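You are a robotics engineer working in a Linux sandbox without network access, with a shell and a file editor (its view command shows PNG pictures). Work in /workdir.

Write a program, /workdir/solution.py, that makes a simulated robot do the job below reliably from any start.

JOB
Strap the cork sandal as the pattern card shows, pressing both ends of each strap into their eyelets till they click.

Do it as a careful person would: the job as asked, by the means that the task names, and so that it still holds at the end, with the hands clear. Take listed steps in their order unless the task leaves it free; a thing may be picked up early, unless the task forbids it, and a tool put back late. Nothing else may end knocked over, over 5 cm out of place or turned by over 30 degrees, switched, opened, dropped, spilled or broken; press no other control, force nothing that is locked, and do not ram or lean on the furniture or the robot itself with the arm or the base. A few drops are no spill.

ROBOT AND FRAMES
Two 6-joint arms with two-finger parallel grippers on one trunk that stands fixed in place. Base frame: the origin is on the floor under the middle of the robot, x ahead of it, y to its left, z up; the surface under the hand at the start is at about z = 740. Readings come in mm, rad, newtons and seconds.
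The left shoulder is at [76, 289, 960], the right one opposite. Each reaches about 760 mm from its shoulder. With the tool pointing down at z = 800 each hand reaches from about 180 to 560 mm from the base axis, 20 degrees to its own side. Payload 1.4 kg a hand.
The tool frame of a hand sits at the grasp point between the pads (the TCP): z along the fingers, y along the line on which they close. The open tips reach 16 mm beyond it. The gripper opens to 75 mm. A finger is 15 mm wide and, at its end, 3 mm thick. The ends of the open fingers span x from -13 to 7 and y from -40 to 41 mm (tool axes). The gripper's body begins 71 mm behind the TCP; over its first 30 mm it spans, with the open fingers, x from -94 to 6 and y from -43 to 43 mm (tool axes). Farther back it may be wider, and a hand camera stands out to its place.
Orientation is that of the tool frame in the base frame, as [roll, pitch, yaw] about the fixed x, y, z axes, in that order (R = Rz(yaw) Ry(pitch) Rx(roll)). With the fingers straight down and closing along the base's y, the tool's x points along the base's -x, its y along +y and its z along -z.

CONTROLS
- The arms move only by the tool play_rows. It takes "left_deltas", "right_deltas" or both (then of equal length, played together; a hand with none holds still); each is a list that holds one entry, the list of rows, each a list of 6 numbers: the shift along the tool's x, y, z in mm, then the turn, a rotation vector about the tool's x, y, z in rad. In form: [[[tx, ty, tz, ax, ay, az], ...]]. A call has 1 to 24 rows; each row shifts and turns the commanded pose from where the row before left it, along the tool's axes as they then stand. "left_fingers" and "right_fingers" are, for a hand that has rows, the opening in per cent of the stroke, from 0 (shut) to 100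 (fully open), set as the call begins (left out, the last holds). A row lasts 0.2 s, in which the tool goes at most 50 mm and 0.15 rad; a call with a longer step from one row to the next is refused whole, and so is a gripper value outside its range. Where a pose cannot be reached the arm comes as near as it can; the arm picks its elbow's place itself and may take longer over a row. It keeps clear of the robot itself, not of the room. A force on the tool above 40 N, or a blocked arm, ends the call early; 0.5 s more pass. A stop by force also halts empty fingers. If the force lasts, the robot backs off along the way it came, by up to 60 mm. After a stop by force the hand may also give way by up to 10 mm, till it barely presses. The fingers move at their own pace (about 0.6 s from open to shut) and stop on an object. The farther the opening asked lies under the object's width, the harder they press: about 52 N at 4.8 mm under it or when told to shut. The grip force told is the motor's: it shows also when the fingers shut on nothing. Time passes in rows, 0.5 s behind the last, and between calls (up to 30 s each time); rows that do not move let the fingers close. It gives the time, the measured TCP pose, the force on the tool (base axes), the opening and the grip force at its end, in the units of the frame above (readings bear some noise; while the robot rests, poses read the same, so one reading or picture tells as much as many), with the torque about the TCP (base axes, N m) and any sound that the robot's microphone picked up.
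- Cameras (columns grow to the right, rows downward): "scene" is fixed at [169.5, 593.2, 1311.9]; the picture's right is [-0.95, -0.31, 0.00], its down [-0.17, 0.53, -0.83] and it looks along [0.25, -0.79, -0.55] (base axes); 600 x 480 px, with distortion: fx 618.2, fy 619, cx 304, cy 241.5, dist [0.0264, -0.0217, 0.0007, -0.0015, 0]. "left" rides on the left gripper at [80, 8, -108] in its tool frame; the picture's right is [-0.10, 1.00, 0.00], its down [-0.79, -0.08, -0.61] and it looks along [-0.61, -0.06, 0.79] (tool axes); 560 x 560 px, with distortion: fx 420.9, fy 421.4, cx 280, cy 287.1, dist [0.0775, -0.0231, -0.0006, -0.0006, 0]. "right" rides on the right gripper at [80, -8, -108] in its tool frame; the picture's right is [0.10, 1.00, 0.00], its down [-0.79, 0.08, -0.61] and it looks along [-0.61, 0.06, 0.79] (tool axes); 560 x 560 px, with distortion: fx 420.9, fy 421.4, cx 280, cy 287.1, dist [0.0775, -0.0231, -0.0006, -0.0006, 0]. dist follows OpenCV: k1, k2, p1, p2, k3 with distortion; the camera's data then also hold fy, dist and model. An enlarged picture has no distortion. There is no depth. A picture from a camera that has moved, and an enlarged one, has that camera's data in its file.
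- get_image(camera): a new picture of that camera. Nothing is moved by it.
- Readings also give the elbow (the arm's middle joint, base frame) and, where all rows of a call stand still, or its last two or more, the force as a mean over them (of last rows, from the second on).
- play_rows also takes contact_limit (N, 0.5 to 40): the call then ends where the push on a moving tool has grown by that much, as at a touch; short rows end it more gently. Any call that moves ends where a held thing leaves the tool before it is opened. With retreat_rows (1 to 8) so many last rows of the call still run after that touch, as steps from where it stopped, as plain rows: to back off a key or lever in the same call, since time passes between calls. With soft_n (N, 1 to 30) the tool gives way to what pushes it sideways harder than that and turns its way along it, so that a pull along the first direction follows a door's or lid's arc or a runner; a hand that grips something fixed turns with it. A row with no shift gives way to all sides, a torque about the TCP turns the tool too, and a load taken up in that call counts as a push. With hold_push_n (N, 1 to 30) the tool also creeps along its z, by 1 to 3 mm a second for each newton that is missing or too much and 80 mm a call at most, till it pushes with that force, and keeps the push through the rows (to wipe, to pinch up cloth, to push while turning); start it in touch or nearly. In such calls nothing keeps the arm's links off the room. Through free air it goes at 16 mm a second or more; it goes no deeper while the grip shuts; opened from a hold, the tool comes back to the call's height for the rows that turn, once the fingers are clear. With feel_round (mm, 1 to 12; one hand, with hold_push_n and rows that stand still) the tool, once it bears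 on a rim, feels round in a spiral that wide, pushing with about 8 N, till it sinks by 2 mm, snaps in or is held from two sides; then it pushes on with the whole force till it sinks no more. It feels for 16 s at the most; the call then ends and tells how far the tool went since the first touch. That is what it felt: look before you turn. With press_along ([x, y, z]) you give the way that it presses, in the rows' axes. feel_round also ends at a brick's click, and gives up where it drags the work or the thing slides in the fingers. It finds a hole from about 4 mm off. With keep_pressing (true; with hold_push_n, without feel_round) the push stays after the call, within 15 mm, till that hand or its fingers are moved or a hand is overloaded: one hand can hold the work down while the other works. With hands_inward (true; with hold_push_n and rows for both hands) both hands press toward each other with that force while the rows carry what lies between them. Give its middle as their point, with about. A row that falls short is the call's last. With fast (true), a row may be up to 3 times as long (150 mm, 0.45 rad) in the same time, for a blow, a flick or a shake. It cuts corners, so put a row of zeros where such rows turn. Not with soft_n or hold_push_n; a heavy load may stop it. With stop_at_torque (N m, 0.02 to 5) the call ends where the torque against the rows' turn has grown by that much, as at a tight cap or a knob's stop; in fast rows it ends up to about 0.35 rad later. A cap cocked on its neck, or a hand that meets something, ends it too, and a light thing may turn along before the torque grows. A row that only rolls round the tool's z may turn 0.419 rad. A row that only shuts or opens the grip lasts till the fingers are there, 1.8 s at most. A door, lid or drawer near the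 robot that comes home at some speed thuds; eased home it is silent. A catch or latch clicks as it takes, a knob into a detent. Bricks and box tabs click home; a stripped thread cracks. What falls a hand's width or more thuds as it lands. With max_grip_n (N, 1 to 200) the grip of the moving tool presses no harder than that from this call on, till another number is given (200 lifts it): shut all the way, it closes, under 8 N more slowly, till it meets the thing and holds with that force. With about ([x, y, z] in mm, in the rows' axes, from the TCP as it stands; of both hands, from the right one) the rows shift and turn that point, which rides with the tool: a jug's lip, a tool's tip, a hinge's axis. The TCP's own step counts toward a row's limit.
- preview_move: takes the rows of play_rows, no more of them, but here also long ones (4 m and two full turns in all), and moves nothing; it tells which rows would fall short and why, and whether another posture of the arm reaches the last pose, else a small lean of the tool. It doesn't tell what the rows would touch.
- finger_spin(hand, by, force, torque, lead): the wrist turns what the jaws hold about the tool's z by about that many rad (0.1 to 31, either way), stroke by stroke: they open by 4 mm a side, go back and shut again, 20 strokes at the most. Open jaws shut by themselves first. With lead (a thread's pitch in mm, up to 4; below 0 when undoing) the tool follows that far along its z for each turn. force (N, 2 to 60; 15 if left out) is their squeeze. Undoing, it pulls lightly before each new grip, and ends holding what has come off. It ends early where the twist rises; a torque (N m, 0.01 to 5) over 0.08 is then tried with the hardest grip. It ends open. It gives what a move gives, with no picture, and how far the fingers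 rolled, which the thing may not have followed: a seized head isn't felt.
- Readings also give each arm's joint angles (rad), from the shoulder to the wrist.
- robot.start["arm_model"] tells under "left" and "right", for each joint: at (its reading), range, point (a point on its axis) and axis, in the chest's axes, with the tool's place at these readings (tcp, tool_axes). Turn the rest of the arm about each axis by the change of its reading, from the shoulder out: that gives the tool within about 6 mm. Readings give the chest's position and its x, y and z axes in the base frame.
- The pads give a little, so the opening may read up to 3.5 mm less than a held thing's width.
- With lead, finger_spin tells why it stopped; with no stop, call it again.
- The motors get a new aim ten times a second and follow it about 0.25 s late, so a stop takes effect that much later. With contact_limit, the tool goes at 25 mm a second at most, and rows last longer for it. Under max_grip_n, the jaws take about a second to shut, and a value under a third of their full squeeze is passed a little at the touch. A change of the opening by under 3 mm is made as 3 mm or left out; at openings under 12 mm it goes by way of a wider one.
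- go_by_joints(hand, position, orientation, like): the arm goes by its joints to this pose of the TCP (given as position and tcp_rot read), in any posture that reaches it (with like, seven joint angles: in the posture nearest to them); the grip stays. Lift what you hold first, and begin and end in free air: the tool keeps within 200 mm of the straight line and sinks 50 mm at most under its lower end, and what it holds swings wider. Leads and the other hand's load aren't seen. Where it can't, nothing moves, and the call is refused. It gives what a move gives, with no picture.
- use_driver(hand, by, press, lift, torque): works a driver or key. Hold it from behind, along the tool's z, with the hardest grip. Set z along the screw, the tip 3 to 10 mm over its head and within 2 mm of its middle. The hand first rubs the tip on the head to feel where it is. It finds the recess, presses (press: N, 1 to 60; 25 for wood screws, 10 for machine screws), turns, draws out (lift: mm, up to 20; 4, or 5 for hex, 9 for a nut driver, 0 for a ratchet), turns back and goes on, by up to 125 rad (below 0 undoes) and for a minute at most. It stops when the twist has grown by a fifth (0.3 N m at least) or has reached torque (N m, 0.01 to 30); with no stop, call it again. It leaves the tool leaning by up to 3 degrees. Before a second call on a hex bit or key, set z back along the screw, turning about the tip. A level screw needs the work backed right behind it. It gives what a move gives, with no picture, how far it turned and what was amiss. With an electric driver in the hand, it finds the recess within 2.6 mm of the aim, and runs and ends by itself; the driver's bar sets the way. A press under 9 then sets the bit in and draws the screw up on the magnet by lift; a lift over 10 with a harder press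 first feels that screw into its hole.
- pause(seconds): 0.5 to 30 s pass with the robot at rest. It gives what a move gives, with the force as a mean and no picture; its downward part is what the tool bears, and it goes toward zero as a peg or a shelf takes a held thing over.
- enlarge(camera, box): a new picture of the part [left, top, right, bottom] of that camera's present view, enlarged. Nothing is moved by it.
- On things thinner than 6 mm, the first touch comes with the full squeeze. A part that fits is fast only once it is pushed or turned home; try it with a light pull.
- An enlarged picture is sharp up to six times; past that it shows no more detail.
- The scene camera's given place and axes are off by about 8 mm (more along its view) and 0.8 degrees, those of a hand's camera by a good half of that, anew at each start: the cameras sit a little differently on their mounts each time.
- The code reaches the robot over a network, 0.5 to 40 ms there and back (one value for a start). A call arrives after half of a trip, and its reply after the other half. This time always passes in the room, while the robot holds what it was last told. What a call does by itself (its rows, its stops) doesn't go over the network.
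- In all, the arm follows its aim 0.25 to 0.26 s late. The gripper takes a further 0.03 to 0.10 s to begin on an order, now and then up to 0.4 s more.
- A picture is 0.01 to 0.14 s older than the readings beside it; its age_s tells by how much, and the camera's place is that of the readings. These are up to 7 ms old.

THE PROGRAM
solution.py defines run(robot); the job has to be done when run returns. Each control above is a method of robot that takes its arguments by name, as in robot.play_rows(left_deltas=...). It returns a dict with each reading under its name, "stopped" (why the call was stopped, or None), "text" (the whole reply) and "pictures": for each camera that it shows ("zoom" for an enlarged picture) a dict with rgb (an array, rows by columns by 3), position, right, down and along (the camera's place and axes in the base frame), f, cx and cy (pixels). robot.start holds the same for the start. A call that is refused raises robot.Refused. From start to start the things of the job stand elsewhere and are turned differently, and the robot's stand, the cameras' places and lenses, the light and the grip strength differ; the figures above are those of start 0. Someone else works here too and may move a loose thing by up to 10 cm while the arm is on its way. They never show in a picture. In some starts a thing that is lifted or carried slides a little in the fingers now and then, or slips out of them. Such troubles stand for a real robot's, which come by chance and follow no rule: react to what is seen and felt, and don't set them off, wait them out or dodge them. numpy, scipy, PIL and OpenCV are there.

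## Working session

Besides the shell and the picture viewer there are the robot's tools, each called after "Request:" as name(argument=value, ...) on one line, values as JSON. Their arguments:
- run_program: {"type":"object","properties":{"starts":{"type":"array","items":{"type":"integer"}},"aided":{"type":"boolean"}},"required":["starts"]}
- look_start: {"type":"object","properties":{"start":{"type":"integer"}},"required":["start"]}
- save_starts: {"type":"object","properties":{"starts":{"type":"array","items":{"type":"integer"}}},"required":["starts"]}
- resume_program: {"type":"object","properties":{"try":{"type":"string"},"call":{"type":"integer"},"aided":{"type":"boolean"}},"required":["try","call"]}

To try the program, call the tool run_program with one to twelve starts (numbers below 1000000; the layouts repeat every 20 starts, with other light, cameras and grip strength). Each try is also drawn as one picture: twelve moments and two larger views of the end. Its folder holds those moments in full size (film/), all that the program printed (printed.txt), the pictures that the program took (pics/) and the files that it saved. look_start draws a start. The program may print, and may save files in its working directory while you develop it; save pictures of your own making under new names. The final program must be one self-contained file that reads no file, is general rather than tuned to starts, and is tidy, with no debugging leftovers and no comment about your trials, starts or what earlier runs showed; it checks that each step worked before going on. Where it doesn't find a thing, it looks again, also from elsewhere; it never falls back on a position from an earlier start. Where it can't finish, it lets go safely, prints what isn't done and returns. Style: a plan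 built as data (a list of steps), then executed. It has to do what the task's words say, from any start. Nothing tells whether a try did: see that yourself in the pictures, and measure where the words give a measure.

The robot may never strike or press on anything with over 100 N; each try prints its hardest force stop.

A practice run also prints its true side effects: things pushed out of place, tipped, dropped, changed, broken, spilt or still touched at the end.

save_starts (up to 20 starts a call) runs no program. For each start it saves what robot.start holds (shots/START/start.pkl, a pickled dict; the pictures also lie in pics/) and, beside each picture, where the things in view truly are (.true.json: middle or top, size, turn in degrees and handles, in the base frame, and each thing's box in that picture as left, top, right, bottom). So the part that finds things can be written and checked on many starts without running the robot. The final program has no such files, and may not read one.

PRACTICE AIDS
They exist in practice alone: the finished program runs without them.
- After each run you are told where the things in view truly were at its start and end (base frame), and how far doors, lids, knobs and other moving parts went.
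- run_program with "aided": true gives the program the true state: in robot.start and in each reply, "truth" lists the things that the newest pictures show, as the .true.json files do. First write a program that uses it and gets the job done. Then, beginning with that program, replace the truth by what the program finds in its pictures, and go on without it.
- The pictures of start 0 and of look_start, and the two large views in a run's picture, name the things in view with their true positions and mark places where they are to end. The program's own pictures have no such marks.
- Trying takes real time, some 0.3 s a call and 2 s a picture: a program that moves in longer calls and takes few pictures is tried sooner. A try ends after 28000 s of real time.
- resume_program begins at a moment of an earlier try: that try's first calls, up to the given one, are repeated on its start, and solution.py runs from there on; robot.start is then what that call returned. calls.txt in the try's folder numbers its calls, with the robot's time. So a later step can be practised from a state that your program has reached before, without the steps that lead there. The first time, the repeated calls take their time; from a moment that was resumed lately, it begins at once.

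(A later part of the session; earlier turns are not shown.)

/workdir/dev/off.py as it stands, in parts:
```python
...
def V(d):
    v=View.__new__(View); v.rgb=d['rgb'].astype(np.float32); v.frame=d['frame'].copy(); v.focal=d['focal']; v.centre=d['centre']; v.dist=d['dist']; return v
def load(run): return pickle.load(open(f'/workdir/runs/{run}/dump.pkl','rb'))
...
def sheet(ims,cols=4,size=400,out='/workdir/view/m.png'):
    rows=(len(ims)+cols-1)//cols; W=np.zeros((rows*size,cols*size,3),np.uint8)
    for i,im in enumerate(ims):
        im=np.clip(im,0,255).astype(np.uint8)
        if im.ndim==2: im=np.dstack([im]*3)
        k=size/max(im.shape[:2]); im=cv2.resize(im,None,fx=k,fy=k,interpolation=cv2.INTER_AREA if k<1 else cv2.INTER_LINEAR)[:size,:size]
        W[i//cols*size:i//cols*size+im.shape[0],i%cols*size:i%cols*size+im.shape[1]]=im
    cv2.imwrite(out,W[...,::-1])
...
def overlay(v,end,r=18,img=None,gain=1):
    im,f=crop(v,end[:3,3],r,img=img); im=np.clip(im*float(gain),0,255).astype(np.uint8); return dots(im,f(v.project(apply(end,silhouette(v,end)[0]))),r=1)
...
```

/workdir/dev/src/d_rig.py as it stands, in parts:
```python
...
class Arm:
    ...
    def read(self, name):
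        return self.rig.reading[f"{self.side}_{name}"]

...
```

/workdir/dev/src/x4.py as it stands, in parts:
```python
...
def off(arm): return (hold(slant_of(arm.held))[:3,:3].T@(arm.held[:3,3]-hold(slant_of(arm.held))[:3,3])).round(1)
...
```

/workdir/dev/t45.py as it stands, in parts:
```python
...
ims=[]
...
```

Request:
run_program(starts=[64,61,62,63,65,66,68,69], aided=true)

```text
start 64: the program ran to its end; ended at 710 s after 569 calls; force stops 0; side effects: none; picture: runs/047_start64/film.png
truly, at the start (base frame, mm): red strap middle [448.0, -173.0, 744.0]; red strap end middle [369.0, -173.0, 746.0], turned -90.0 degrees; red strap end middle [527.0, -173.0, 746.0], turned -90.0 degrees; white strap middle [512.0, 129.0, 744.0]; white strap end middle [433.0, 92.0, 746.0], turned -65.0 degrees; white strap end middle [591.0, 168.0, 746.0], turned -64.0 degrees; green strap middle [408.0, -216.0, 744.0]; green strap end middle [311.0, -227.0, 746.0], turned -83.0 degrees; green strap end middle [505.0, -204.0, 746.0], turned -83.0 degrees; black strap middle [457.0, 29.0, 743.0]; black strap end middle [347.0, 32.0, 746.0], turned -91.0 degrees; black strap end middle [568.0, 27.0, 746.0], turned -91.0 degrees; unsoled court shoe middle [425.0, 421.0, 830.0], turned -180.0 degrees; leather sole middle [425.0, 545.0, 782.0], turned -180.0 degrees; cork filler middle [357.0, 302.0, 759.0], turned -180.0 degrees; cork sandal sole middle [435.0, -69.0, 760.0], turned 0.0 degrees
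truly, at the end (base frame, mm): red strap middle [488.0, -70.0, 812.0]; red strap end middle [508.0, -36.0, 775.0], turned -177.0 degrees; red strap end middle [464.0, -104.0, 775.0], turned -159.0 degrees; white strap middle [489.0, -71.0, 818.0]; white strap end middle [508.0, -101.0, 775.0], turned -38.0 degrees; white strap end middle [464.0, -39.0, 775.0], turned -4.0 degrees; green strap middle [425.0, -70.0, 826.0]; green strap end middle [420.0, -53.0, 775.0], turned -140.0 degrees; green strap end middle [419.0, -95.0, 775.0], turned -157.0 degrees; black strap middle [364.0, -81.0, 831.0]; black strap end middle [365.0, -91.0, 775.0], turned -35.0 degrees; black strap end middle [366.0, -49.0, 775.0], turned -12.0 degrees; unsoled court shoe middle [425.0, 421.0, 830.0], turned -180.0 degrees; cork filler middle [357.0, 302.0, 759.0], turned -180.0 degrees; heel tip middle [346.0, 214.0, 762.0], turned 180.0 degrees; stretcher handle middle [250.0, -488.0, 766.0], turned 90.0 degrees
All straps are in.
569 calls

start 61: the program ran to its end; ended at 765 s after 615 calls; force stops 0; side effects: none; picture: runs/047_start61/film.png
truly, at the start (base frame, mm): red strap middle [385.0, -41.0, 744.0]; red strap end middle [306.0, -37.0, 746.0], turned -92.0 degrees; red strap end middle [464.0, -44.0, 746.0], turned -92.0 degrees; white strap middle [387.0, 170.0, 744.0]; white strap end middle [299.0, 173.0, 746.0], turned -92.0 degrees; white strap end middle [475.0, 168.0, 746.0], turned -92.0 degrees; green strap middle [348.0, -102.0, 744.0]; green strap end middle [251.0, -110.0, 746.0], turned -85.0 degrees; green strap end middle [446.0, -92.0, 746.0], turned -85.0 degrees; black strap middle [366.0, 111.0, 743.0]; black strap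 end middle [256.0, 113.0, 746.0], turned -91.0 degrees; black strap end middle [477.0, 110.0, 746.0], turned -91.0 degrees; cork sandal sole middle [385.0, 31.0, 760.0], turned 0.0 degrees; heel tip middle [296.0, 314.0, 762.0], turned -180.0 degrees; heel block middle [420.0, -330.0, 762.0], turned -90.0 degrees; heel plate middle [374.0, 314.0, 759.0], turned -180.0 degrees
truly, at the end (base frame, mm): red strap middle [439.0, 33.0, 812.0]; red strap end middle [459.0, 66.0, 775.0], turned -173.0 degrees; red strap end middle [415.0, -2.0, 775.0], turned -159.0 degrees; white strap middle [439.0, 31.0, 819.0]; white strap end middle [459.0, 1.0, 775.0], turned -39.0 degrees; white strap end middle [414.0, 63.0, 775.0], turned 8.0 degrees; green strap middle [374.0, 34.0, 826.0]; green strap end middle [370.0, 48.0, 775.0], turned -140.0 degrees; green strap end middle [371.0, 6.0, 775.0], turned -162.0 degrees; black strap middle [313.0, 19.0, 831.0]; black strap end middle [316.0, 10.0, 775.0], turned 4.0 degrees; black strap end middle [316.0, 52.0, 775.0], turned -19.0 degrees; heel tip middle [296.0, 314.0, 762.0], turned -180.0 degrees; heel plate middle [374.0, 314.0, 759.0], turned -180.0 degrees; stretcher handle middle [200.0, -388.0, 766.0], turned 90.0 degrees; parts board middle [375.0, 362.0, 752.0], turned -90.0 degrees
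All straps are in.
615 calls

start 62: the program ran to its end; ended at 867 s after 781 calls; force stops 0; side effects: none; picture: runs/047_start62/film.png
truly, at the start (base frame, mm): red strap middle [509.0, -245.0, 744.0]; red strap end middle [430.0, -241.0, 746.0], turned -93.0 degrees; red strap end middle [588.0, -249.0, 746.0], turned -93.0 degrees; white strap middle [476.0, 90.0, 744.0]; white strap end middle [388.0, 89.0, 746.0], turned -89.0 degrees; white strap end middle [564.0, 93.0, 746.0], turned -89.0 degrees; green strap middle [450.0, -327.0, 744.0]; green strap end middle [359.0, -364.0, 746.0], turned -68.0 degrees; green strap end middle [540.0, -289.0, 746.0], turned -68.0 degrees; black strap middle [479.0, 18.0, 743.0]; black strap end middle [369.0, 18.0, 746.0], turned -90.0 degrees; black strap end middle [590.0, 19.0, 746.0], turned -90.0 degrees; heel tip middle [396.0, 164.0, 762.0], turned 180.0 degrees; heel plate middle [474.0, 164.0, 759.0], turned 180.0 degrees; cork filler middle [407.0, 252.0, 759.0], turned -180.0 degrees; cork sandal sole middle [485.0, -119.0, 760.0], turned 0.0 degrees
truly, at the end (base frame, mm): red strap middle [540.0, -118.0, 812.0]; red strap end middle [559.0, -85.0, 775.0], turned -171.0 degrees; red strap end middle [515.0, -153.0, 775.0], turned -166.0 degrees; white strap middle [538.0, -120.0, 818.0]; white strap end middle [559.0, -150.0, 775.0], turned -44.0 degrees; white strap end middle [514.0, -87.0, 775.0], turned -2.0 degrees; green strap middle [471.0, -117.0, 826.0]; green strap end middle [470.0, -103.0, 775.0], turned -155.0 degrees; green strap end middle [470.0, -145.0, 775.0], turned -159.0 degrees; black strap middle [415.0, -125.0, 833.0]; black strap end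 middle [416.0, -141.0, 775.0], turned -58.0 degrees; black strap end middle [416.0, -99.0, 775.0], turned -20.0 degrees; unsoled court shoe middle [475.0, 371.0, 830.0], turned -180.0 degrees; cork filler middle [407.0, 252.0, 759.0], turned -180.0 degrees; heel tip middle [396.0, 164.0, 762.0], turned 180.0 degrees; stretcher handle middle [300.0, -538.0, 766.0], turned 90.0 degrees
Could not press the white strap's first end in: its pin missed eyelet 2L
All straps are in.
781 calls

start 63: the program ran to its end; ended at 776 s after 671 calls; force stops 0; side effects: none; picture: runs/047_start63/film.png
truly, at the start (base frame, mm): red strap middle [427.0, -227.0, 744.0]; red strap end middle [348.0, -222.0, 746.0], turned -93.0 degrees; red strap end middle [506.0, -231.0, 746.0], turned -93.0 degrees; white strap middle [448.0, 65.0, 744.0]; white strap end middle [363.0, 43.0, 746.0], turned -75.0 degrees; white strap end middle [533.0, 88.0, 746.0], turned -75.0 degrees; green strap middle [411.0, -287.0, 744.0]; green strap end middle [313.0, -295.0, 746.0], turned -85.0 degrees; green strap end middle [508.0, -279.0, 746.0], turned -85.0 degrees; black strap middle [417.0, 6.0, 743.0]; black strap end middle [310.0, 32.0, 746.0], turned -103.0 degrees; black strap end middle [525.0, -20.0, 746.0], turned -103.0 degrees; heel tip middle [346.0, 164.0, 762.0], turned 180.0 degrees; heel plate middle [424.0, 164.0, 759.0], turned 180.0 degrees; cork filler middle [357.0, 252.0, 759.0], turned -180.0 degrees; parts board middle [425.0, 212.0, 752.0], turned -90.0 degrees
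truly, at the end (base frame, mm): red strap middle [488.0, -119.0, 812.0]; red strap end middle [508.0, -84.0, 775.0], turned -177.0 degrees; red strap end middle [464.0, -153.0, 775.0], turned -164.0 degrees; white strap middle [489.0, -119.0, 818.0]; white strap end middle [508.0, -150.0, 775.0], turned -54.0 degrees; white strap end middle [464.0, -87.0, 775.0], turned -3.0 degrees; green strap middle [425.0, -118.0, 826.0]; green strap end middle [419.0, -103.0, 775.0], turned -135.0 degrees; green strap end middle [420.0, -145.0, 775.0], turned -161.0 degrees; black strap middle [363.0, -131.0, 831.0]; black strap end middle [365.0, -141.0, 775.0], turned -66.0 degrees; black strap end middle [365.0, -99.0, 775.0], turned -22.0 degrees; cork filler middle [357.0, 252.0, 759.0], turned -180.0 degrees; heel tip middle [346.0, 164.0, 762.0], turned 180.0 degrees; parts board middle [425.0, 212.0, 752.0], turned -90.0 degrees; stretcher handle middle [250.0, -538.0, 766.0], turned 90.0 degrees
All straps are in.
671 calls

start 65: the program ran to its end; ended at 666 s after 540 calls; force stops 0; side effects: none; picture: runs/047_start65/film.png
truly, at the start (base frame, mm): red strap middle [468.0, -138.0, 744.0]; red strap end middle [390.0, -154.0, 746.0], turned -78.0 degrees; red strap end middle [545.0, -122.0, 746.0], turned -78.0 degrees; white strap middle [439.0, 154.0, 744.0]; white strap end middle [353.0, 137.0, 746.0], turned -79.0 degrees; white strap end middle [526.0, 171.0, 746.0], turned -79.0 degrees; green strap middle [437.0, -217.0, 744.0]; green strap end middle [339.0, -219.0, 746.0], turned -89.0 degrees; green strap end middle [535.0, -214.0, 746.0], turned -89.0 degrees; black strap middle [421.0, 77.0, 743.0]; black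 strap end middle [311.0, 71.0, 746.0], turned -87.0 degrees; black strap end middle [532.0, 83.0, 746.0], turned -87.0 degrees; heel tip middle [346.0, 264.0, 762.0], turned 180.0 degrees; cork sandal sole middle [435.0, -19.0, 760.0], turned 0.0 degrees; heel plate middle [424.0, 264.0, 759.0], turned 180.0 degrees; cork filler middle [357.0, 352.0, 759.0], turned -180.0 degrees
truly, at the end (base frame, mm): red strap middle [488.0, -18.0, 813.0]; red strap end middle [508.0, 15.0, 775.0], turned -159.0 degrees; red strap end middle [464.0, -53.0, 775.0], turned -166.0 degrees; white strap middle [488.0, -20.0, 819.0]; white strap end middle [508.0, -50.0, 775.0], turned -42.0 degrees; white strap end middle [464.0, 13.0, 775.0], turned 4.0 degrees; green strap middle [425.0, -18.0, 826.0]; green strap end middle [419.0, -2.0, 775.0], turned -146.0 degrees; green strap end middle [420.0, -45.0, 775.0], turned -160.0 degrees; black strap middle [365.0, -31.0, 831.0]; black strap end middle [365.0, -41.0, 775.0], turned -23.0 degrees; black strap end middle [366.0, 2.0, 775.0], turned -7.0 degrees; cork filler middle [357.0, 352.0, 759.0], turned -180.0 degrees; heel tip middle [346.0, 264.0, 762.0], turned 180.0 degrees; stretcher handle middle [250.0, -438.0, 766.0], turned 90.0 degrees; unsoled court shoe middle [425.0, 471.0, 830.0], turned -180.0 degrees
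All straps are in.
540 calls

start 66: the program ran to its end; ended at 808 s after 667 calls; force stops 0; side effects: none; picture: runs/047_start66/film.png
truly, at the start (base frame, mm): red strap middle [336.0, -175.0, 744.0]; red strap end middle [258.0, -163.0, 746.0], turned -99.0 degrees; red strap end middle [414.0, -186.0, 746.0], turned -98.0 degrees; white strap middle [348.0, 69.0, 744.0]; white strap end middle [262.0, 86.0, 746.0], turned -101.0 degrees; white strap end middle [435.0, 52.0, 746.0], turned -101.0 degrees; green strap middle [380.0, -273.0, 744.0]; green strap end middle [285.0, -247.0, 746.0], turned -105.0 degrees; green strap end middle [475.0, -298.0, 746.0], turned -105.0 degrees; black strap middle [389.0, 37.0, 743.0]; black strap end middle [278.0, 41.0, 746.0], turned -92.0 degrees; black strap end middle [499.0, 33.0, 746.0], turned -92.0 degrees; heel tip middle [296.0, 214.0, 762.0], turned 180.0 degrees; heel plate middle [374.0, 214.0, 759.0], turned 180.0 degrees; cork sandal sole middle [385.0, -69.0, 760.0], turned 0.0 degrees; block heel middle [449.0, 214.0, 764.0], turned 180.0 degrees
truly, at the end (base frame, mm): red strap middle [438.0, -68.0, 813.0]; red strap end middle [458.0, -35.0, 775.0], turned -170.0 degrees; red strap end middle [414.0, -103.0, 775.0], turned -162.0 degrees; white strap middle [440.0, -69.0, 817.0]; white strap end middle [458.0, -100.0, 775.0], turned -45.0 degrees; white strap end middle [414.0, -37.0, 775.0], turned -7.0 degrees; green strap middle [376.0, -69.0, 826.0]; green strap end middle [370.0, -52.0, 775.0], turned -136.0 degrees; green strap end middle [370.0, -95.0, 775.0], turned -166.0 degrees; black strap middle [314.0, -80.0, 831.0]; black strap end middle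 [316.0, -90.0, 775.0], turned -37.0 degrees; black strap end middle [316.0, -48.0, 775.0], turned -19.0 degrees; unsoled court shoe middle [375.0, 421.0, 830.0], turned -180.0 degrees; cork filler middle [307.0, 302.0, 759.0], turned -180.0 degrees; heel tip middle [296.0, 214.0, 762.0], turned 180.0 degrees; parts board middle [375.0, 262.0, 752.0], turned -90.0 degrees
All straps are in.
667 calls

start 68: the program ran to its end; ended at 745 s after 605 calls; force stops 0; side effects: none; picture: runs/047_start68/film.png
truly, at the start (base frame, mm): red strap middle [417.0, -208.0, 744.0]; red strap end middle [338.0, -202.0, 746.0], turned -94.0 degrees; red strap end middle [496.0, -214.0, 746.0], turned -94.0 degrees; white strap middle [399.0, 86.0, 744.0]; white strap end middle [311.0, 94.0, 746.0], turned -95.0 degrees; white strap end middle [486.0, 79.0, 746.0], turned -95.0 degrees; green strap middle [436.0, -292.0, 744.0]; green strap end middle [341.0, -268.0, 746.0], turned -104.0 degrees; green strap end middle [531.0, -315.0, 746.0], turned -104.0 degrees; black strap middle [418.0, -21.0, 743.0]; black strap end middle [310.0, 3.0, 746.0], turned -102.0 degrees; black strap end middle [526.0, -43.0, 746.0], turned -102.0 degrees; heel tip middle [346.0, 164.0, 762.0], turned -180.0 degrees; cork sandal sole middle [435.0, -119.0, 760.0], turned 0.0 degrees; heel plate middle [424.0, 164.0, 759.0], turned -180.0 degrees; cork filler middle [357.0, 252.0, 759.0], turned -180.0 degrees
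truly, at the end (base frame, mm): red strap middle [489.0, -117.0, 813.0]; red strap end middle [508.0, -84.0, 775.0], turned -176.0 degrees; red strap end middle [464.0, -152.0, 775.0], turned -158.0 degrees; white strap middle [489.0, -119.0, 818.0]; white strap end middle [508.0, -149.0, 775.0], turned -57.0 degrees; white strap end middle [464.0, -87.0, 775.0], turned -2.0 degrees; green strap middle [422.0, -117.0, 826.0]; green strap end middle [419.0, -102.0, 775.0], turned -170.0 degrees; green strap end middle [420.0, -145.0, 775.0], turned -159.0 degrees; black strap middle [362.0, -131.0, 831.0]; black strap end middle [365.0, -141.0, 775.0], turned -52.0 degrees; black strap end middle [366.0, -99.0, 775.0], turned -39.0 degrees; unsoled court shoe middle [425.0, 371.0, 830.0], turned -180.0 degrees; cork filler middle [357.0, 252.0, 759.0], turned -180.0 degrees; leather sole middle [425.0, 495.0, 782.0], turned -180.0 degrees; heel tip middle [346.0, 164.0, 762.0], turned -180.0 degrees
All straps are in.
605 calls

start 69: the program ran to its end; ended at 717 s after 584 calls; force stops 0; side effects: none; picture: runs/047_start69/film.png
truly, at the start (base frame, mm): red strap middle [425.0, -52.0, 744.0]; red strap end middle [346.0, -63.0, 746.0], turned -82.0 degrees; red strap end middle [503.0, -41.0, 746.0], turned -82.0 degrees; white strap middle [408.0, 228.0, 744.0]; white strap end middle [322.0, 208.0, 746.0], turned -77.0 degrees; white strap end middle [494.0, 248.0, 746.0], turned -77.0 degrees; green strap middle [437.0, -161.0, 744.0]; green strap end middle [340.0, -177.0, 746.0], turned -80.0 degrees; green strap end middle [534.0, -143.0, 746.0], turned -80.0 degrees; black strap middle [426.0, 159.0, 743.0]; black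 strap end middle [315.0, 153.0, 746.0], turned -87.0 degrees; black strap end middle [536.0, 165.0, 746.0], turned -87.0 degrees; cork sandal sole middle [435.0, 31.0, 760.0], turned 0.0 degrees; heel tip middle [346.0, 314.0, 762.0], turned -180.0 degrees; heel plate middle [424.0, 314.0, 759.0], turned -180.0 degrees; heel block middle [470.0, -330.0, 762.0], turned -90.0 degrees
truly, at the end (base frame, mm): red strap middle [489.0, 30.0, 812.0]; red strap end middle [509.0, 64.0, 775.0], turned -170.0 degrees; red strap end middle [464.0, -4.0, 775.0], turned -164.0 degrees; white strap middle [490.0, 29.0, 818.0]; white strap end middle [508.0, -1.0, 775.0], turned -45.0 degrees; white strap end middle [464.0, 62.0, 775.0], turned 8.0 degrees; green strap middle [424.0, 33.0, 826.0]; green strap end middle [420.0, 47.0, 775.0], turned -141.0 degrees; green strap end middle [420.0, 5.0, 775.0], turned -161.0 degrees; black strap middle [365.0, 18.0, 831.0]; black strap end middle [365.0, 9.0, 775.0], turned -33.0 degrees; black strap end middle [366.0, 52.0, 775.0], turned -4.0 degrees; stretcher handle middle [250.0, -388.0, 766.0], turned 90.0 degrees; heel tip middle [346.0, 314.0, 762.0], turned -180.0 degrees; cork filler middle [357.0, 402.0, 759.0], turned -180.0 degrees; heel plate middle [424.0, 314.0, 759.0], turned -180.0 degrees
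All straps are in.
584 calls
```

```bash
cd /workdir; cp -r dev/src dev/src_bak6; cp dev/core.py dev/sol_047.py; for s in 62 63 66 61 68 69 64 65; do echo $s $(grep " press [1-4]" runs/047_start$s/trace.txt | awk '{printf "%s%s ", $3, ($5=="True"?"":"x")}'); done; sed -n '/pick up the white/,/white strap.s other end in/p' runs/047_start62/trace.txt | cut -c1-200
```

```text
62 2R 2R 1L 2Lx 2Lx 2Lx 2Lx 2L 2L 1R 3R 3R 3L 4L 4L 4R
63 2R 2R 1L 2L 1R 3R 3R 3L 4Lx 4Lx 4L 4R
66 2Rx 2R 1L 2L 2L 1R 3Rx 3R 3L 3L 4L 4L 4R
61 2R 2R 1L 2L 2L 1R 3Rx 3R 3L 4L 4R
68 2R 2R 1L 2Lx 2L 1R 3R 3L 4L 4R 4R
69 2R 1L 2L 2L 1R 3R 3L 4Lx 4L 4R
64 2R 1L 2L 1R 3R 3R 3L 4L 4R
65 2R 1L 2L 1R 3R 3L 4L 4R 4R
282 pick up the white strap [('left', 10.5, 45, [1.6, 0.0, -0.7])] t 274.3 37
304 take the white strap's other end [('left', 10.5, 45, [1.6, 0.0, -0.7]), ('right', 10.4, -46, [0.1, 0.0, -1.1])] t 304.9 48
  309 2L pred [-1.3 21.8  4.3] tip [-0.8 20.2  6.8] [-1.  1.] [ 0. 38.] [1 1] ([-1.5, 19.9, 7.0], 1)
  315 2L pred [0.4 0.8 3.3] tip [0.1 2.3 1.4] [-0.  0.] [ 0. 29.] [2 1] ([-0.5, 2.9, 1.0], 0)
  322 2L pred [0.8 0.7 4.3] tip [ 0.9 -0.2  5.4] [1. 0.] [ 0. 36.] [2 1] ([-0.5, 0.9, 5.0], 1)
  329 2L pred [-1.   0.8  0.8] tip [-1.8  0.8 -0.3] [-1. -0.] [ 0. 30.] [2 1] ([-2.5, 0.9, 0.0], 1)
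  338 press 2L 15 False 8 [-0.1 -0.1 -1.1] [-7.7  3.9 -1.3]
  341 2L pred [-7.5  4.9  0.8] tip [-5.8  4.6  0.8] [1. 2.] [ 0. 29.] [1 1] ([-7.5, 4.9, 0.0], 1)
  348 2L pred [-1.9  1.5  0.1] tip [-3.6  1.5  0.1] [-1.  0.] [ 0. 30.] [2 1] ([-4.5, 1.9, 0.0], 1)
  355 2L pred [-0.6  0.6  0.1] tip [-0.   0.6 -0. ] [-0. -0.] [ 0. 31.] [2 1] ([-1.5, 0.9, 0.0], 1)
  359 press 2L 15 False 3 [ 2.4 -1.1  0.1] [-12.5   2.9  -0.9]
  362 2L pred [-13.3   3.8   3.3] tip [-13.1   5.6   3.5] [-4.  1.] [ 0. 31.] [2 1] ([-13.5, 4.9, 3.0], 4)
  366 2L pred [0.6 2.2 3.1] tip [0.1 0.9 4.6] [0. 0.] [ 0. 33.] [2 1] ([-0.5, 0.9, 4.0], 1)
  373 2L pred [-1.2  2.4  2.3] tip [-0.8  2.5  1.6] [-0.  0.] [ 0. 31.] [2 1] ([-1.5, 1.9, 2.0], 2)
  378 2L pred [0.4 2.5 2.6] tip [-0.1  2.3  2.2] [-0.  0.] [ 0. 32.] [2 1] ([-1.5, 1.9, 2.0], 2)
  382 press 2L 15 False 3 [0.8 0.9 0.9] [-10.6   3.3  -0.3]
  385 2L pred [-11.4   3.8   1.8] tip [-9.5  5.3  2.2] [-2.  0.] [ 0. 33.] [2 1] ([-10.5, 4.9, 2.0], 4)
  392 2L pred [ 0.1 -1.2  4.5] tip [-1.  -1.1  3.7] [1. 1.] [ 0. 28.] [3 1] ([-2.5, -1.1, 3.0], 2)
  396 press 2L 15 False 3 [ 0.8 -2.6 -0.2] [-12.1   0.3  -0.7]
FAILED its pin missed eyelet 2L
397 press the white strap's first end in [('left', 10.5, 47, [1.1, -0.4, -2.2]), ('right', 10.4, -46, [0.1, 0.0, -1.1])] t 386.1 59
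  401 2L pred [ 9.7 19.4 14. ] tip [ 8.  16.8 15.9] [ 0. -0.] [ 0. 37.] [3 1] ([6.5, 16.9, 15.0], 2)
  408 2L pred [2.3 0.2 5.5] tip [3.9 4.5 5.3] [0. 0.] [ 0. 38.] [2 1] ([3.5, 2.9, 5.0], 2)
  412 2L pred [0.1 1.1 3.6] tip [ 0.  -0.6  3.2] [-0. -0.] [ 0. 30.] [2 1] ([-0.5, -0.1, 3.0], 3)
  417 2L pred [0.2 1.2 2.3] tip [-0.8  0.4  1.8] [-0.  0.] [ 0. 32.] [2 1] ([-1.5, 0.9, 2.0], 2)
  431 press 2L 15 True 13 [-0.6 -0.7 -1.2] [-1.8  0.7 -9.6]
  452 press 2L 20 True 14 [ 0.1  0.1 -9.6] [ -4.   -0.1 -11.7]
456 press the white strap's first end in [('right', 10.4, -46, [0.1, 0.0, -1.1])] t 453.1 62
  463 1R pred [ 0.3 -0.5  8.9] tip [ 0.9 -3.6  8.5] [-0. -1.] [46. 36.] [1 1] ([0.2, -2.2, 8.0], 1)
  470 1R pred [-0.8  0.2  2.2] tip [-0.6 -0.4  1.8] [0. 0.] [38. 27.] [1 1] ([-0.8, 0.8, 2.0], 0)
  484 press 1R 15 True 13 [ 1.2 -0.1 -0.3] [ -0.5  -1.2 -11.1]
490 press the white strap's other end in [] t 496.6 64
```

```bash
cd /workdir; cat > dev/t68.py <<'EOF'
import pickle,sys,glob,numpy as np
for d in sorted(glob.glob('runs/%s_*'%sys.argv[1])):
    L=pickle.load(open(d+'/log.pkl','rb'))
    first={}; msgs=[]
    grabbed=0; prev=False
    for n,(name,k,o) in enumerate(L):
        for t in o.get('truth') or []:
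            nm=t['name']; c=np.array(t.get('centre',t.get('middle',[0,0,0])),float)
            if nm.endswith('strap end'): continue
            if nm not in first: first[nm]=[c,n,False]
            elif np.linalg.norm(c-first[nm][0])>6 and not first[nm][2]:
                first[nm][2]=True; msgs.append('%s@%d%s'%(nm.split()[0],n,(c-first[nm][0]).round().astype(int).tolist()))
    print(d[5:],*msgs)
EOF
python3 dev/t68.py 047; python3 dev/t60.py 047; grep -h "pick up" runs/047_start6[12]/trace.txt | cut -c1-100
```

```text
047_start61 red@85[15, -4, 104] white@237[23, 1, 96] green@364[22, 3, 93] black@490[21, 0, 90]
047_start62 red@96[18, -2, 105] white@282[22, -3, 94] green@506[18, 8, 92] black@647[18, 1, 89]
047_start63 red@92[19, -1, 103] white@272[20, 7, 95] green@389[24, 0, 93] black@521[19, -4, 88]
047_start64 red@84[18, -1, 105] white@210[22, 9, 95] green@322[25, 2, 93] black@461[17, 2, 91]
047_start65 red@85[16, 2, 104] white@196[25, 5, 96] green@306[22, 0, 93] black@409[18, 2, 91]
047_start66 red@83[16, -5, 105] white@230[22, -3, 99] green@365[20, -5, 92] black@529[18, 0, 91]
047_start68 red@83[18, -2, 108] white@226[23, -2, 93] green@362[24, -6, 94] black@472[19, -4, 88]
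047_start69 red@83[17, -2, 104] white@197[22, 5, 96] green@342[25, 4, 94] black@458[20, -1, 89]
047_start61 []  END [(0, 1), (0, 2), (0, 2), (0, 1), (0, 1), (0, 1), (0, 2), (0, 1)]
047_start62 [('white first', 0, 1, 2)]  END [(0, 1), (0, 4), (0, 2), (0, 1), (0, 2), (0, 2), (0, 2), (0, 3)]
047_start63 []  END [(0, 0), (0, 1), (0, 2), (0, 2), (0, 1), (0, 1), (0, 2), (0, 3)]
047_start64 []  END [(0, 1), (0, 1), (0, 2), (0, 1), (0, 2), (0, 1), (0, 1), (0, 2)]
047_start65 [('take the green other end', 0, 0, 10)]  END [(0, 1), (0, 2), (0, 2), (0, 2), (0, 2), (0, 1), (0, 1), (0, 1)]
047_start66 []  END [(0, 1), (0, 2), (0, 1), (0, 1), (0, 1), (0, 1), (0, 2), (0, 2)]
047_start68 []  END [(0, 2), (0, 2), (0, 2), (0, 2), (0, 3), (0, 1), (0, 2), (0, 2)]
047_start69 []  END [(0, 2), (0, 1), (0, 2), (0, 1), (0, 2), (0, 1), (0, 1), (0, 3)]
85 pick up the red strap [('right', 10.5, 45, [2.8, 0.0, -1.3])] t 99.9 20
237 pick up the white strap [('left', 10.5, 45, [0.5, 0.0, -0.6])] t 281.5 42
364 pick up the green strap [('right', 10.5, 45, [1.3, 0.0, -1.0])] t 444.4 58
490 pick up the black strap [('left', 10.5, 45, [2.3, 0.0, -0.4])] t 609.5 78
96 pick up the red strap [('right', 10.5, 45, [1.2, 0.0, -0.2])] t 103.4 20
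282 pick up the white strap [('left', 10.5, 45, [1.6, 0.0, -0.7])] t 274.3 37
506 pick up the green strap [('right', 10.5, 45, [1.5, 0.0, 0.3])] t 518.6 67
647 pick up the black strap [('left', 10.5, 45, [0.6, 0.0, -1.1])] t 694.2 86
```

```bash
cd /workdir; sed -n '/green strap.s other end in/,$p' runs/046_start3/trace.txt | tail -50 | cut -c1-190
```

```text
593 press the green strap's other end in [] t 697.6 113
609 pick up the black strap [('left', 10.5, 44, [1.0, 0.0, -0.4])] t 717.4 115
632 take the black strap's other end [('left', 10.5, 44, [1.0, 0.0, -0.4]), ('right', 10.5, -46, [1.8, 0.0, 0.5])] t 749.8 126
FAULT lead both left 634
FAILED the end slipped from the left hand
637 press the black strap's first end in [('right', 10.5, -46, [1.8, 0.0, 0.5])] t 758.7 129
FAILED no end of the strap is within reach
731 take the black strap's other end [('right', 10.5, -46, [1.8, 0.0, 0.5])] t 797.4 144
FAILED no end of the strap is within reach
834 take the black strap's other end [('right', 10.5, -46, [1.8, 0.0, 0.5])] t 839.9 160
899 pick up the black strap [('right', 10.5, -90, [-1.4, 0.0, 0.6])] t 923.6 178
FAILED the fingers missed the barrel
932 take the black strap's other end [('right', 10.5, -90, [-1.4, 0.0, 0.6])] t 974.8 195
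978 take the black strap's other end [('left', 10.5, -40, [0.3, 0.0, -0.5])] t 1048.3 215
1013 take the black strap's other end [('left', 10.1, -40, [0.3, 0.0, -0.5]), ('right', 10.5, 45, [-0.4, 0.0, -0.5])] t 1108.7 231
  1019 4R pred [  4.5 -19.5  13.1] tip [  5.6 -21.9  15.3] [-1.  0.] [ 0. 31.] [1 1] ([4.9, -20.9, 15.0], 3)
  1026 4R pred [-0.2 -0.3  3. ] tip [-0.6 -0.7  2.5] [-1. -0.] [ 0. 25.] [1 2] ([-1.1, 0.1, 3.0], 3)
  1047 press 4R 15 False 20 [-0.1 -0.2 -1. ] [ 0.4 -0.7 -8.8]
  1063 press 4R 15 True 11 [-0.   0.1 -8.8] [ -0.8   1.3 -12. ]
1067 press the black strap's first end in [('left', 10.1, -40, [0.3, 0.0, -0.5])] t 1178.2 236
  1077 4L pred [ 0.4 -1.3  9.6] tip [-0.3  1.2 13.7] [-0.  0.] [37.  3.] [1 1] ([-6.1, 9.1, 16.0], 3)
  1083 4L pred [ 0.2 -1.1  9.4] tip [-2.5  4.2 14.8] [-0.  1.] [38.  4.] [1 1] ([-6.1, 9.1, 16.0], 3)
  1088 4L pred [ 0.4 -1.2  9.1] tip [ 2.8 -3.2 11. ] [0. 0.] [37.  6.] [1 1] ([-6.1, 9.1, 16.0], 3)
  1093 4L pred [ 0.4 -1.2  9. ] tip [-2.1  3.2 13.9] [-1.  1.] [38.  6.] [1 1] ([-6.1, 9.1, 16.0], 3)
FAILED the end over eyelet 4L was not seen well
1093 press the black strap's other end in [('left', 10.1, -40, [0.3, 0.0, -0.5])] t 1203.5 245
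  1104 4L pred [-1.2 -0.3 12.5] tip [-1.6  2.2 16.6] [-1.  1.] [41.  3.] [1 1] ([-7.1, 10.1, 19.0], 3)
  1109 4L pred [-1.3 -0.1 12.3] tip [-3.7  4.9 17.7] [-0.  0.] [43.  5.] [1 1] ([-7.1, 10.1, 19.0], 3)
  1116 4L pred [-1.3 -0.1 12.1] tip [-0.3  0.2 14.8] [-0.  0.] [36.  8.] [1 1] ([-7.1, 10.1, 19.0], 3)
  1121 4L pred [-1.3  0.  11.9] tip [-1.8  2.1 15.6] [-1.  1.] [36.  7.] [1 1] ([-7.1, 10.1, 19.0], 3)
FAILED the end over eyelet 4L was not seen well
1121 press the black strap's other end in [('left', 10.1, -40, [0.3, 0.0, -0.5])] t 1232.4 253
FAILED the strap's end is no longer where it was seen
1143 take the black strap's other end [] t 1265.2 258
   [1170] ['stopped in row 3 (left hand): the force on the tool passed its limit at 44 N (the readings are from after the stop); the commanded pose is now the measured one']
FAILED stopped in row 3 (left hand): the force on the tool passed its limit at 44 N (the readings are from after the stop); the commanded pose is now the measured one
1170 take the black strap's other end [] t 1299.4 265
```

View /workdir/runs/047_start62/film.png

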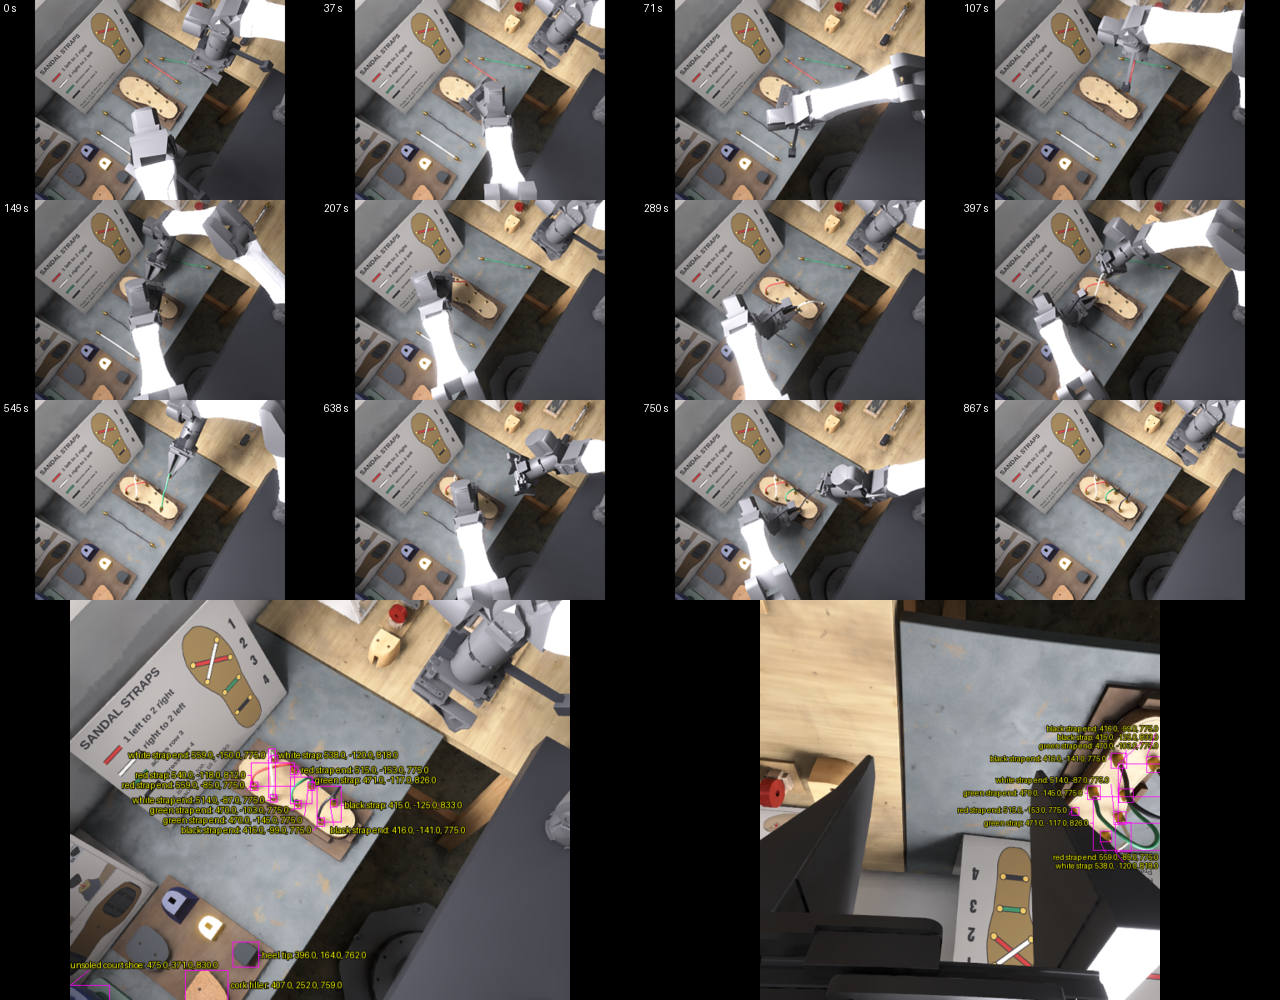

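```bash
cd /workdir; cat dev/off.py; cat dev/t54.py
```

```text
import pickle,sys,glob,json,time
exec(open('/workdir/dev/core.py').read())
np.set_printoptions(precision=2,suppress=True,linewidth=200)
def V(d):
    v=View.__new__(View); v.rgb=d['rgb'].astype(np.float32); v.frame=d['frame'].copy(); v.focal=d['focal']; v.centre=d['centre']; v.dist=d['dist']; return v
def load(run): return pickle.load(open(f'/workdir/runs/{run}/dump.pkl','rb'))
def log(run): return pickle.load(open(f'/workdir/runs/{run}/log.pkl','rb'))
def sheet(ims,cols=4,size=400,out='/workdir/view/m.png'):
    rows=(len(ims)+cols-1)//cols; W=np.zeros((rows*size,cols*size,3),np.uint8)
    for i,im in enumerate(ims):
        im=np.clip(im,0,255).astype(np.uint8)
        if im.ndim==2: im=np.dstack([im]*3)
        k=size/max(im.shape[:2]); im=cv2.resize(im,None,fx=k,fy=k,interpolation=cv2.INTER_AREA if k<1 else cv2.INTER_LINEAR)[:size,:size]
        W[i//cols*size:i//cols*size+im.shape[0],i%cols*size:i%cols*size+im.shape[1]]=im
    cv2.imwrite(out,W[...,::-1])
def dots(im,px,col=(0,255,255),r=1):
    for p in np.reshape(px,(-1,2)):
        if np.isfinite(p).all(): cv2.circle(im,tuple(int(x) for x in np.rint(np.clip(p,-5000,5000)*16)),int(r*16),col,-1,cv2.LINE_AA,4)
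    return im
def label(im,t,col=(255,0,255)): cv2.putText(im,t,(5,22),0,0.7,col,2); return im
def crop(v,p,r,size=400,img=None):
    c=v.project(p); s=v.scale(p); k=size/(2*r*s); M=np.array([[k,0,size/2-k*c[0]],[0,k,size/2-k*c[1]]])
    im=cv2.warpAffine(v.rgb if img is None else img,M,(size,size),flags=cv2.INTER_CUBIC); im=np.clip(im,0,255).astype(np.uint8)
    if im.ndim==2: im=np.dstack([im]*3)
    return im,(lambda px:(px-c)*k+size/2)
def overlay(v,end,r=18,img=None,gain=1):
    im,f=crop(v,end[:3,3],r,img=img); im=np.clip(im*float(gain),0,255).astype(np.uint8); return dots(im,f(v.project(apply(end,silhouette(v,end)[0]))),r=1)
def truths(d,run,colour=''):
    s=[t for _,_,o in log(run) for t in (o.get('truth') or []) if t['name']=='cork sandal sole'][0]; c=np.array(s['centre'])+[0,0,12]
    return [(t['name'][:5],np.array(t['centre'])-c,t.get('yaw'),t.get('tilt')) for t in d['truth'] if t['name'].endswith(colour+' strap end')]
def scatter(x,y,cols,title='',size=500):
    im=np.full((size,size,3),255,np.uint8); x=np.array(x,float); y=np.array(y,float); lo=np.array([x.min(),y.min()]); hi=np.array([x.max(),y.max()])
    P=lambda a,b:(int(40+(a-lo[0])/(hi[0]-lo[0]+1e-9)*(size-55)),int(size-30-(b-lo[1])/(hi[1]-lo[1]+1e-9)*(size-55)))
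    for t in np.linspace(0,1,6):
        a,b=lo+t*(hi-lo); cv2.line(im,P(a,lo[1]),P(a,hi[1]),(220,220,220)); cv2.line(im,P(lo[0],b),P(hi[0],b),(220,220,220))
        cv2.putText(im,'%.3g'%a,(P(a,0)[0]-15,size-10),0,0.4,(0,0,0)); cv2.putText(im,'%.3g'%b,(0,P(0,b)[1]),0,0.4,(0,0,0))
    for a,b,c in zip(x,y,cols): cv2.circle(im,P(a,b),2,tuple(int(v) for v in c),-1)
    cv2.putText(im,title,(50,15),0,0.5,(0,0,0)); return im
exec(open('/workdir/dev/off.py').read())
run,lo,hi=sys.argv[1].split(':'); col=sys.argv[2]; ims=[]
def truths(d,run,colour=''):
    c=np.array([t['centre'] for _,_,o in log(run) for t in (o.get('truth') or []) if t['name']=='cork sandal sole'][0])+[0,0,12]
    return [(np.array(t['centre'])-c,t.get('tilt')) for t in d['truth'] if t['name'].endswith(colour+' strap end')]
for d in load(run):
    if d['name']=='find_ends' and int(lo)<=d['n']<=int(hi):
        print(d['n'],len(d['args'][0]),[np.round(p).astype(int).tolist() for p in d['args'][1]],'->',[(e[:3,3].round().tolist(),int(heading_of(e[:3,2])),int(np.degrees(np.arcsin(-e[2,2])))) for e in d['out']],'truth',[(t[0].round().tolist(),t[1]) for t in truths(d,run,col)])
        if not ims or ims[-1][0]!=d['n']: ims.append((d['n'],label(d['args'][0][-1]['rgb'].copy(),str(d['n']))))
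sheet([i[1] for i in ims[:16]],4,400)
```

```bash
cd /workdir; cat > dev/t69.py <<'EOF'
exec(open('/workdir/dev/off.py').read())
run='046_start3'; ims=[]
for d in load(run):
    if d['name']=='measure_end' and d['n'] in (1077,1083,1104,1116):
        vs=[V(v) for v in d['args'][0]]
        for v,f in zip(vs,d['out'][1]):
            v.frame=f; ims.append(overlay(v,d['out'][0],40))
sheet(ims,4,400)
EOF
python3 dev/t69.py
```

```text
(no output)
```

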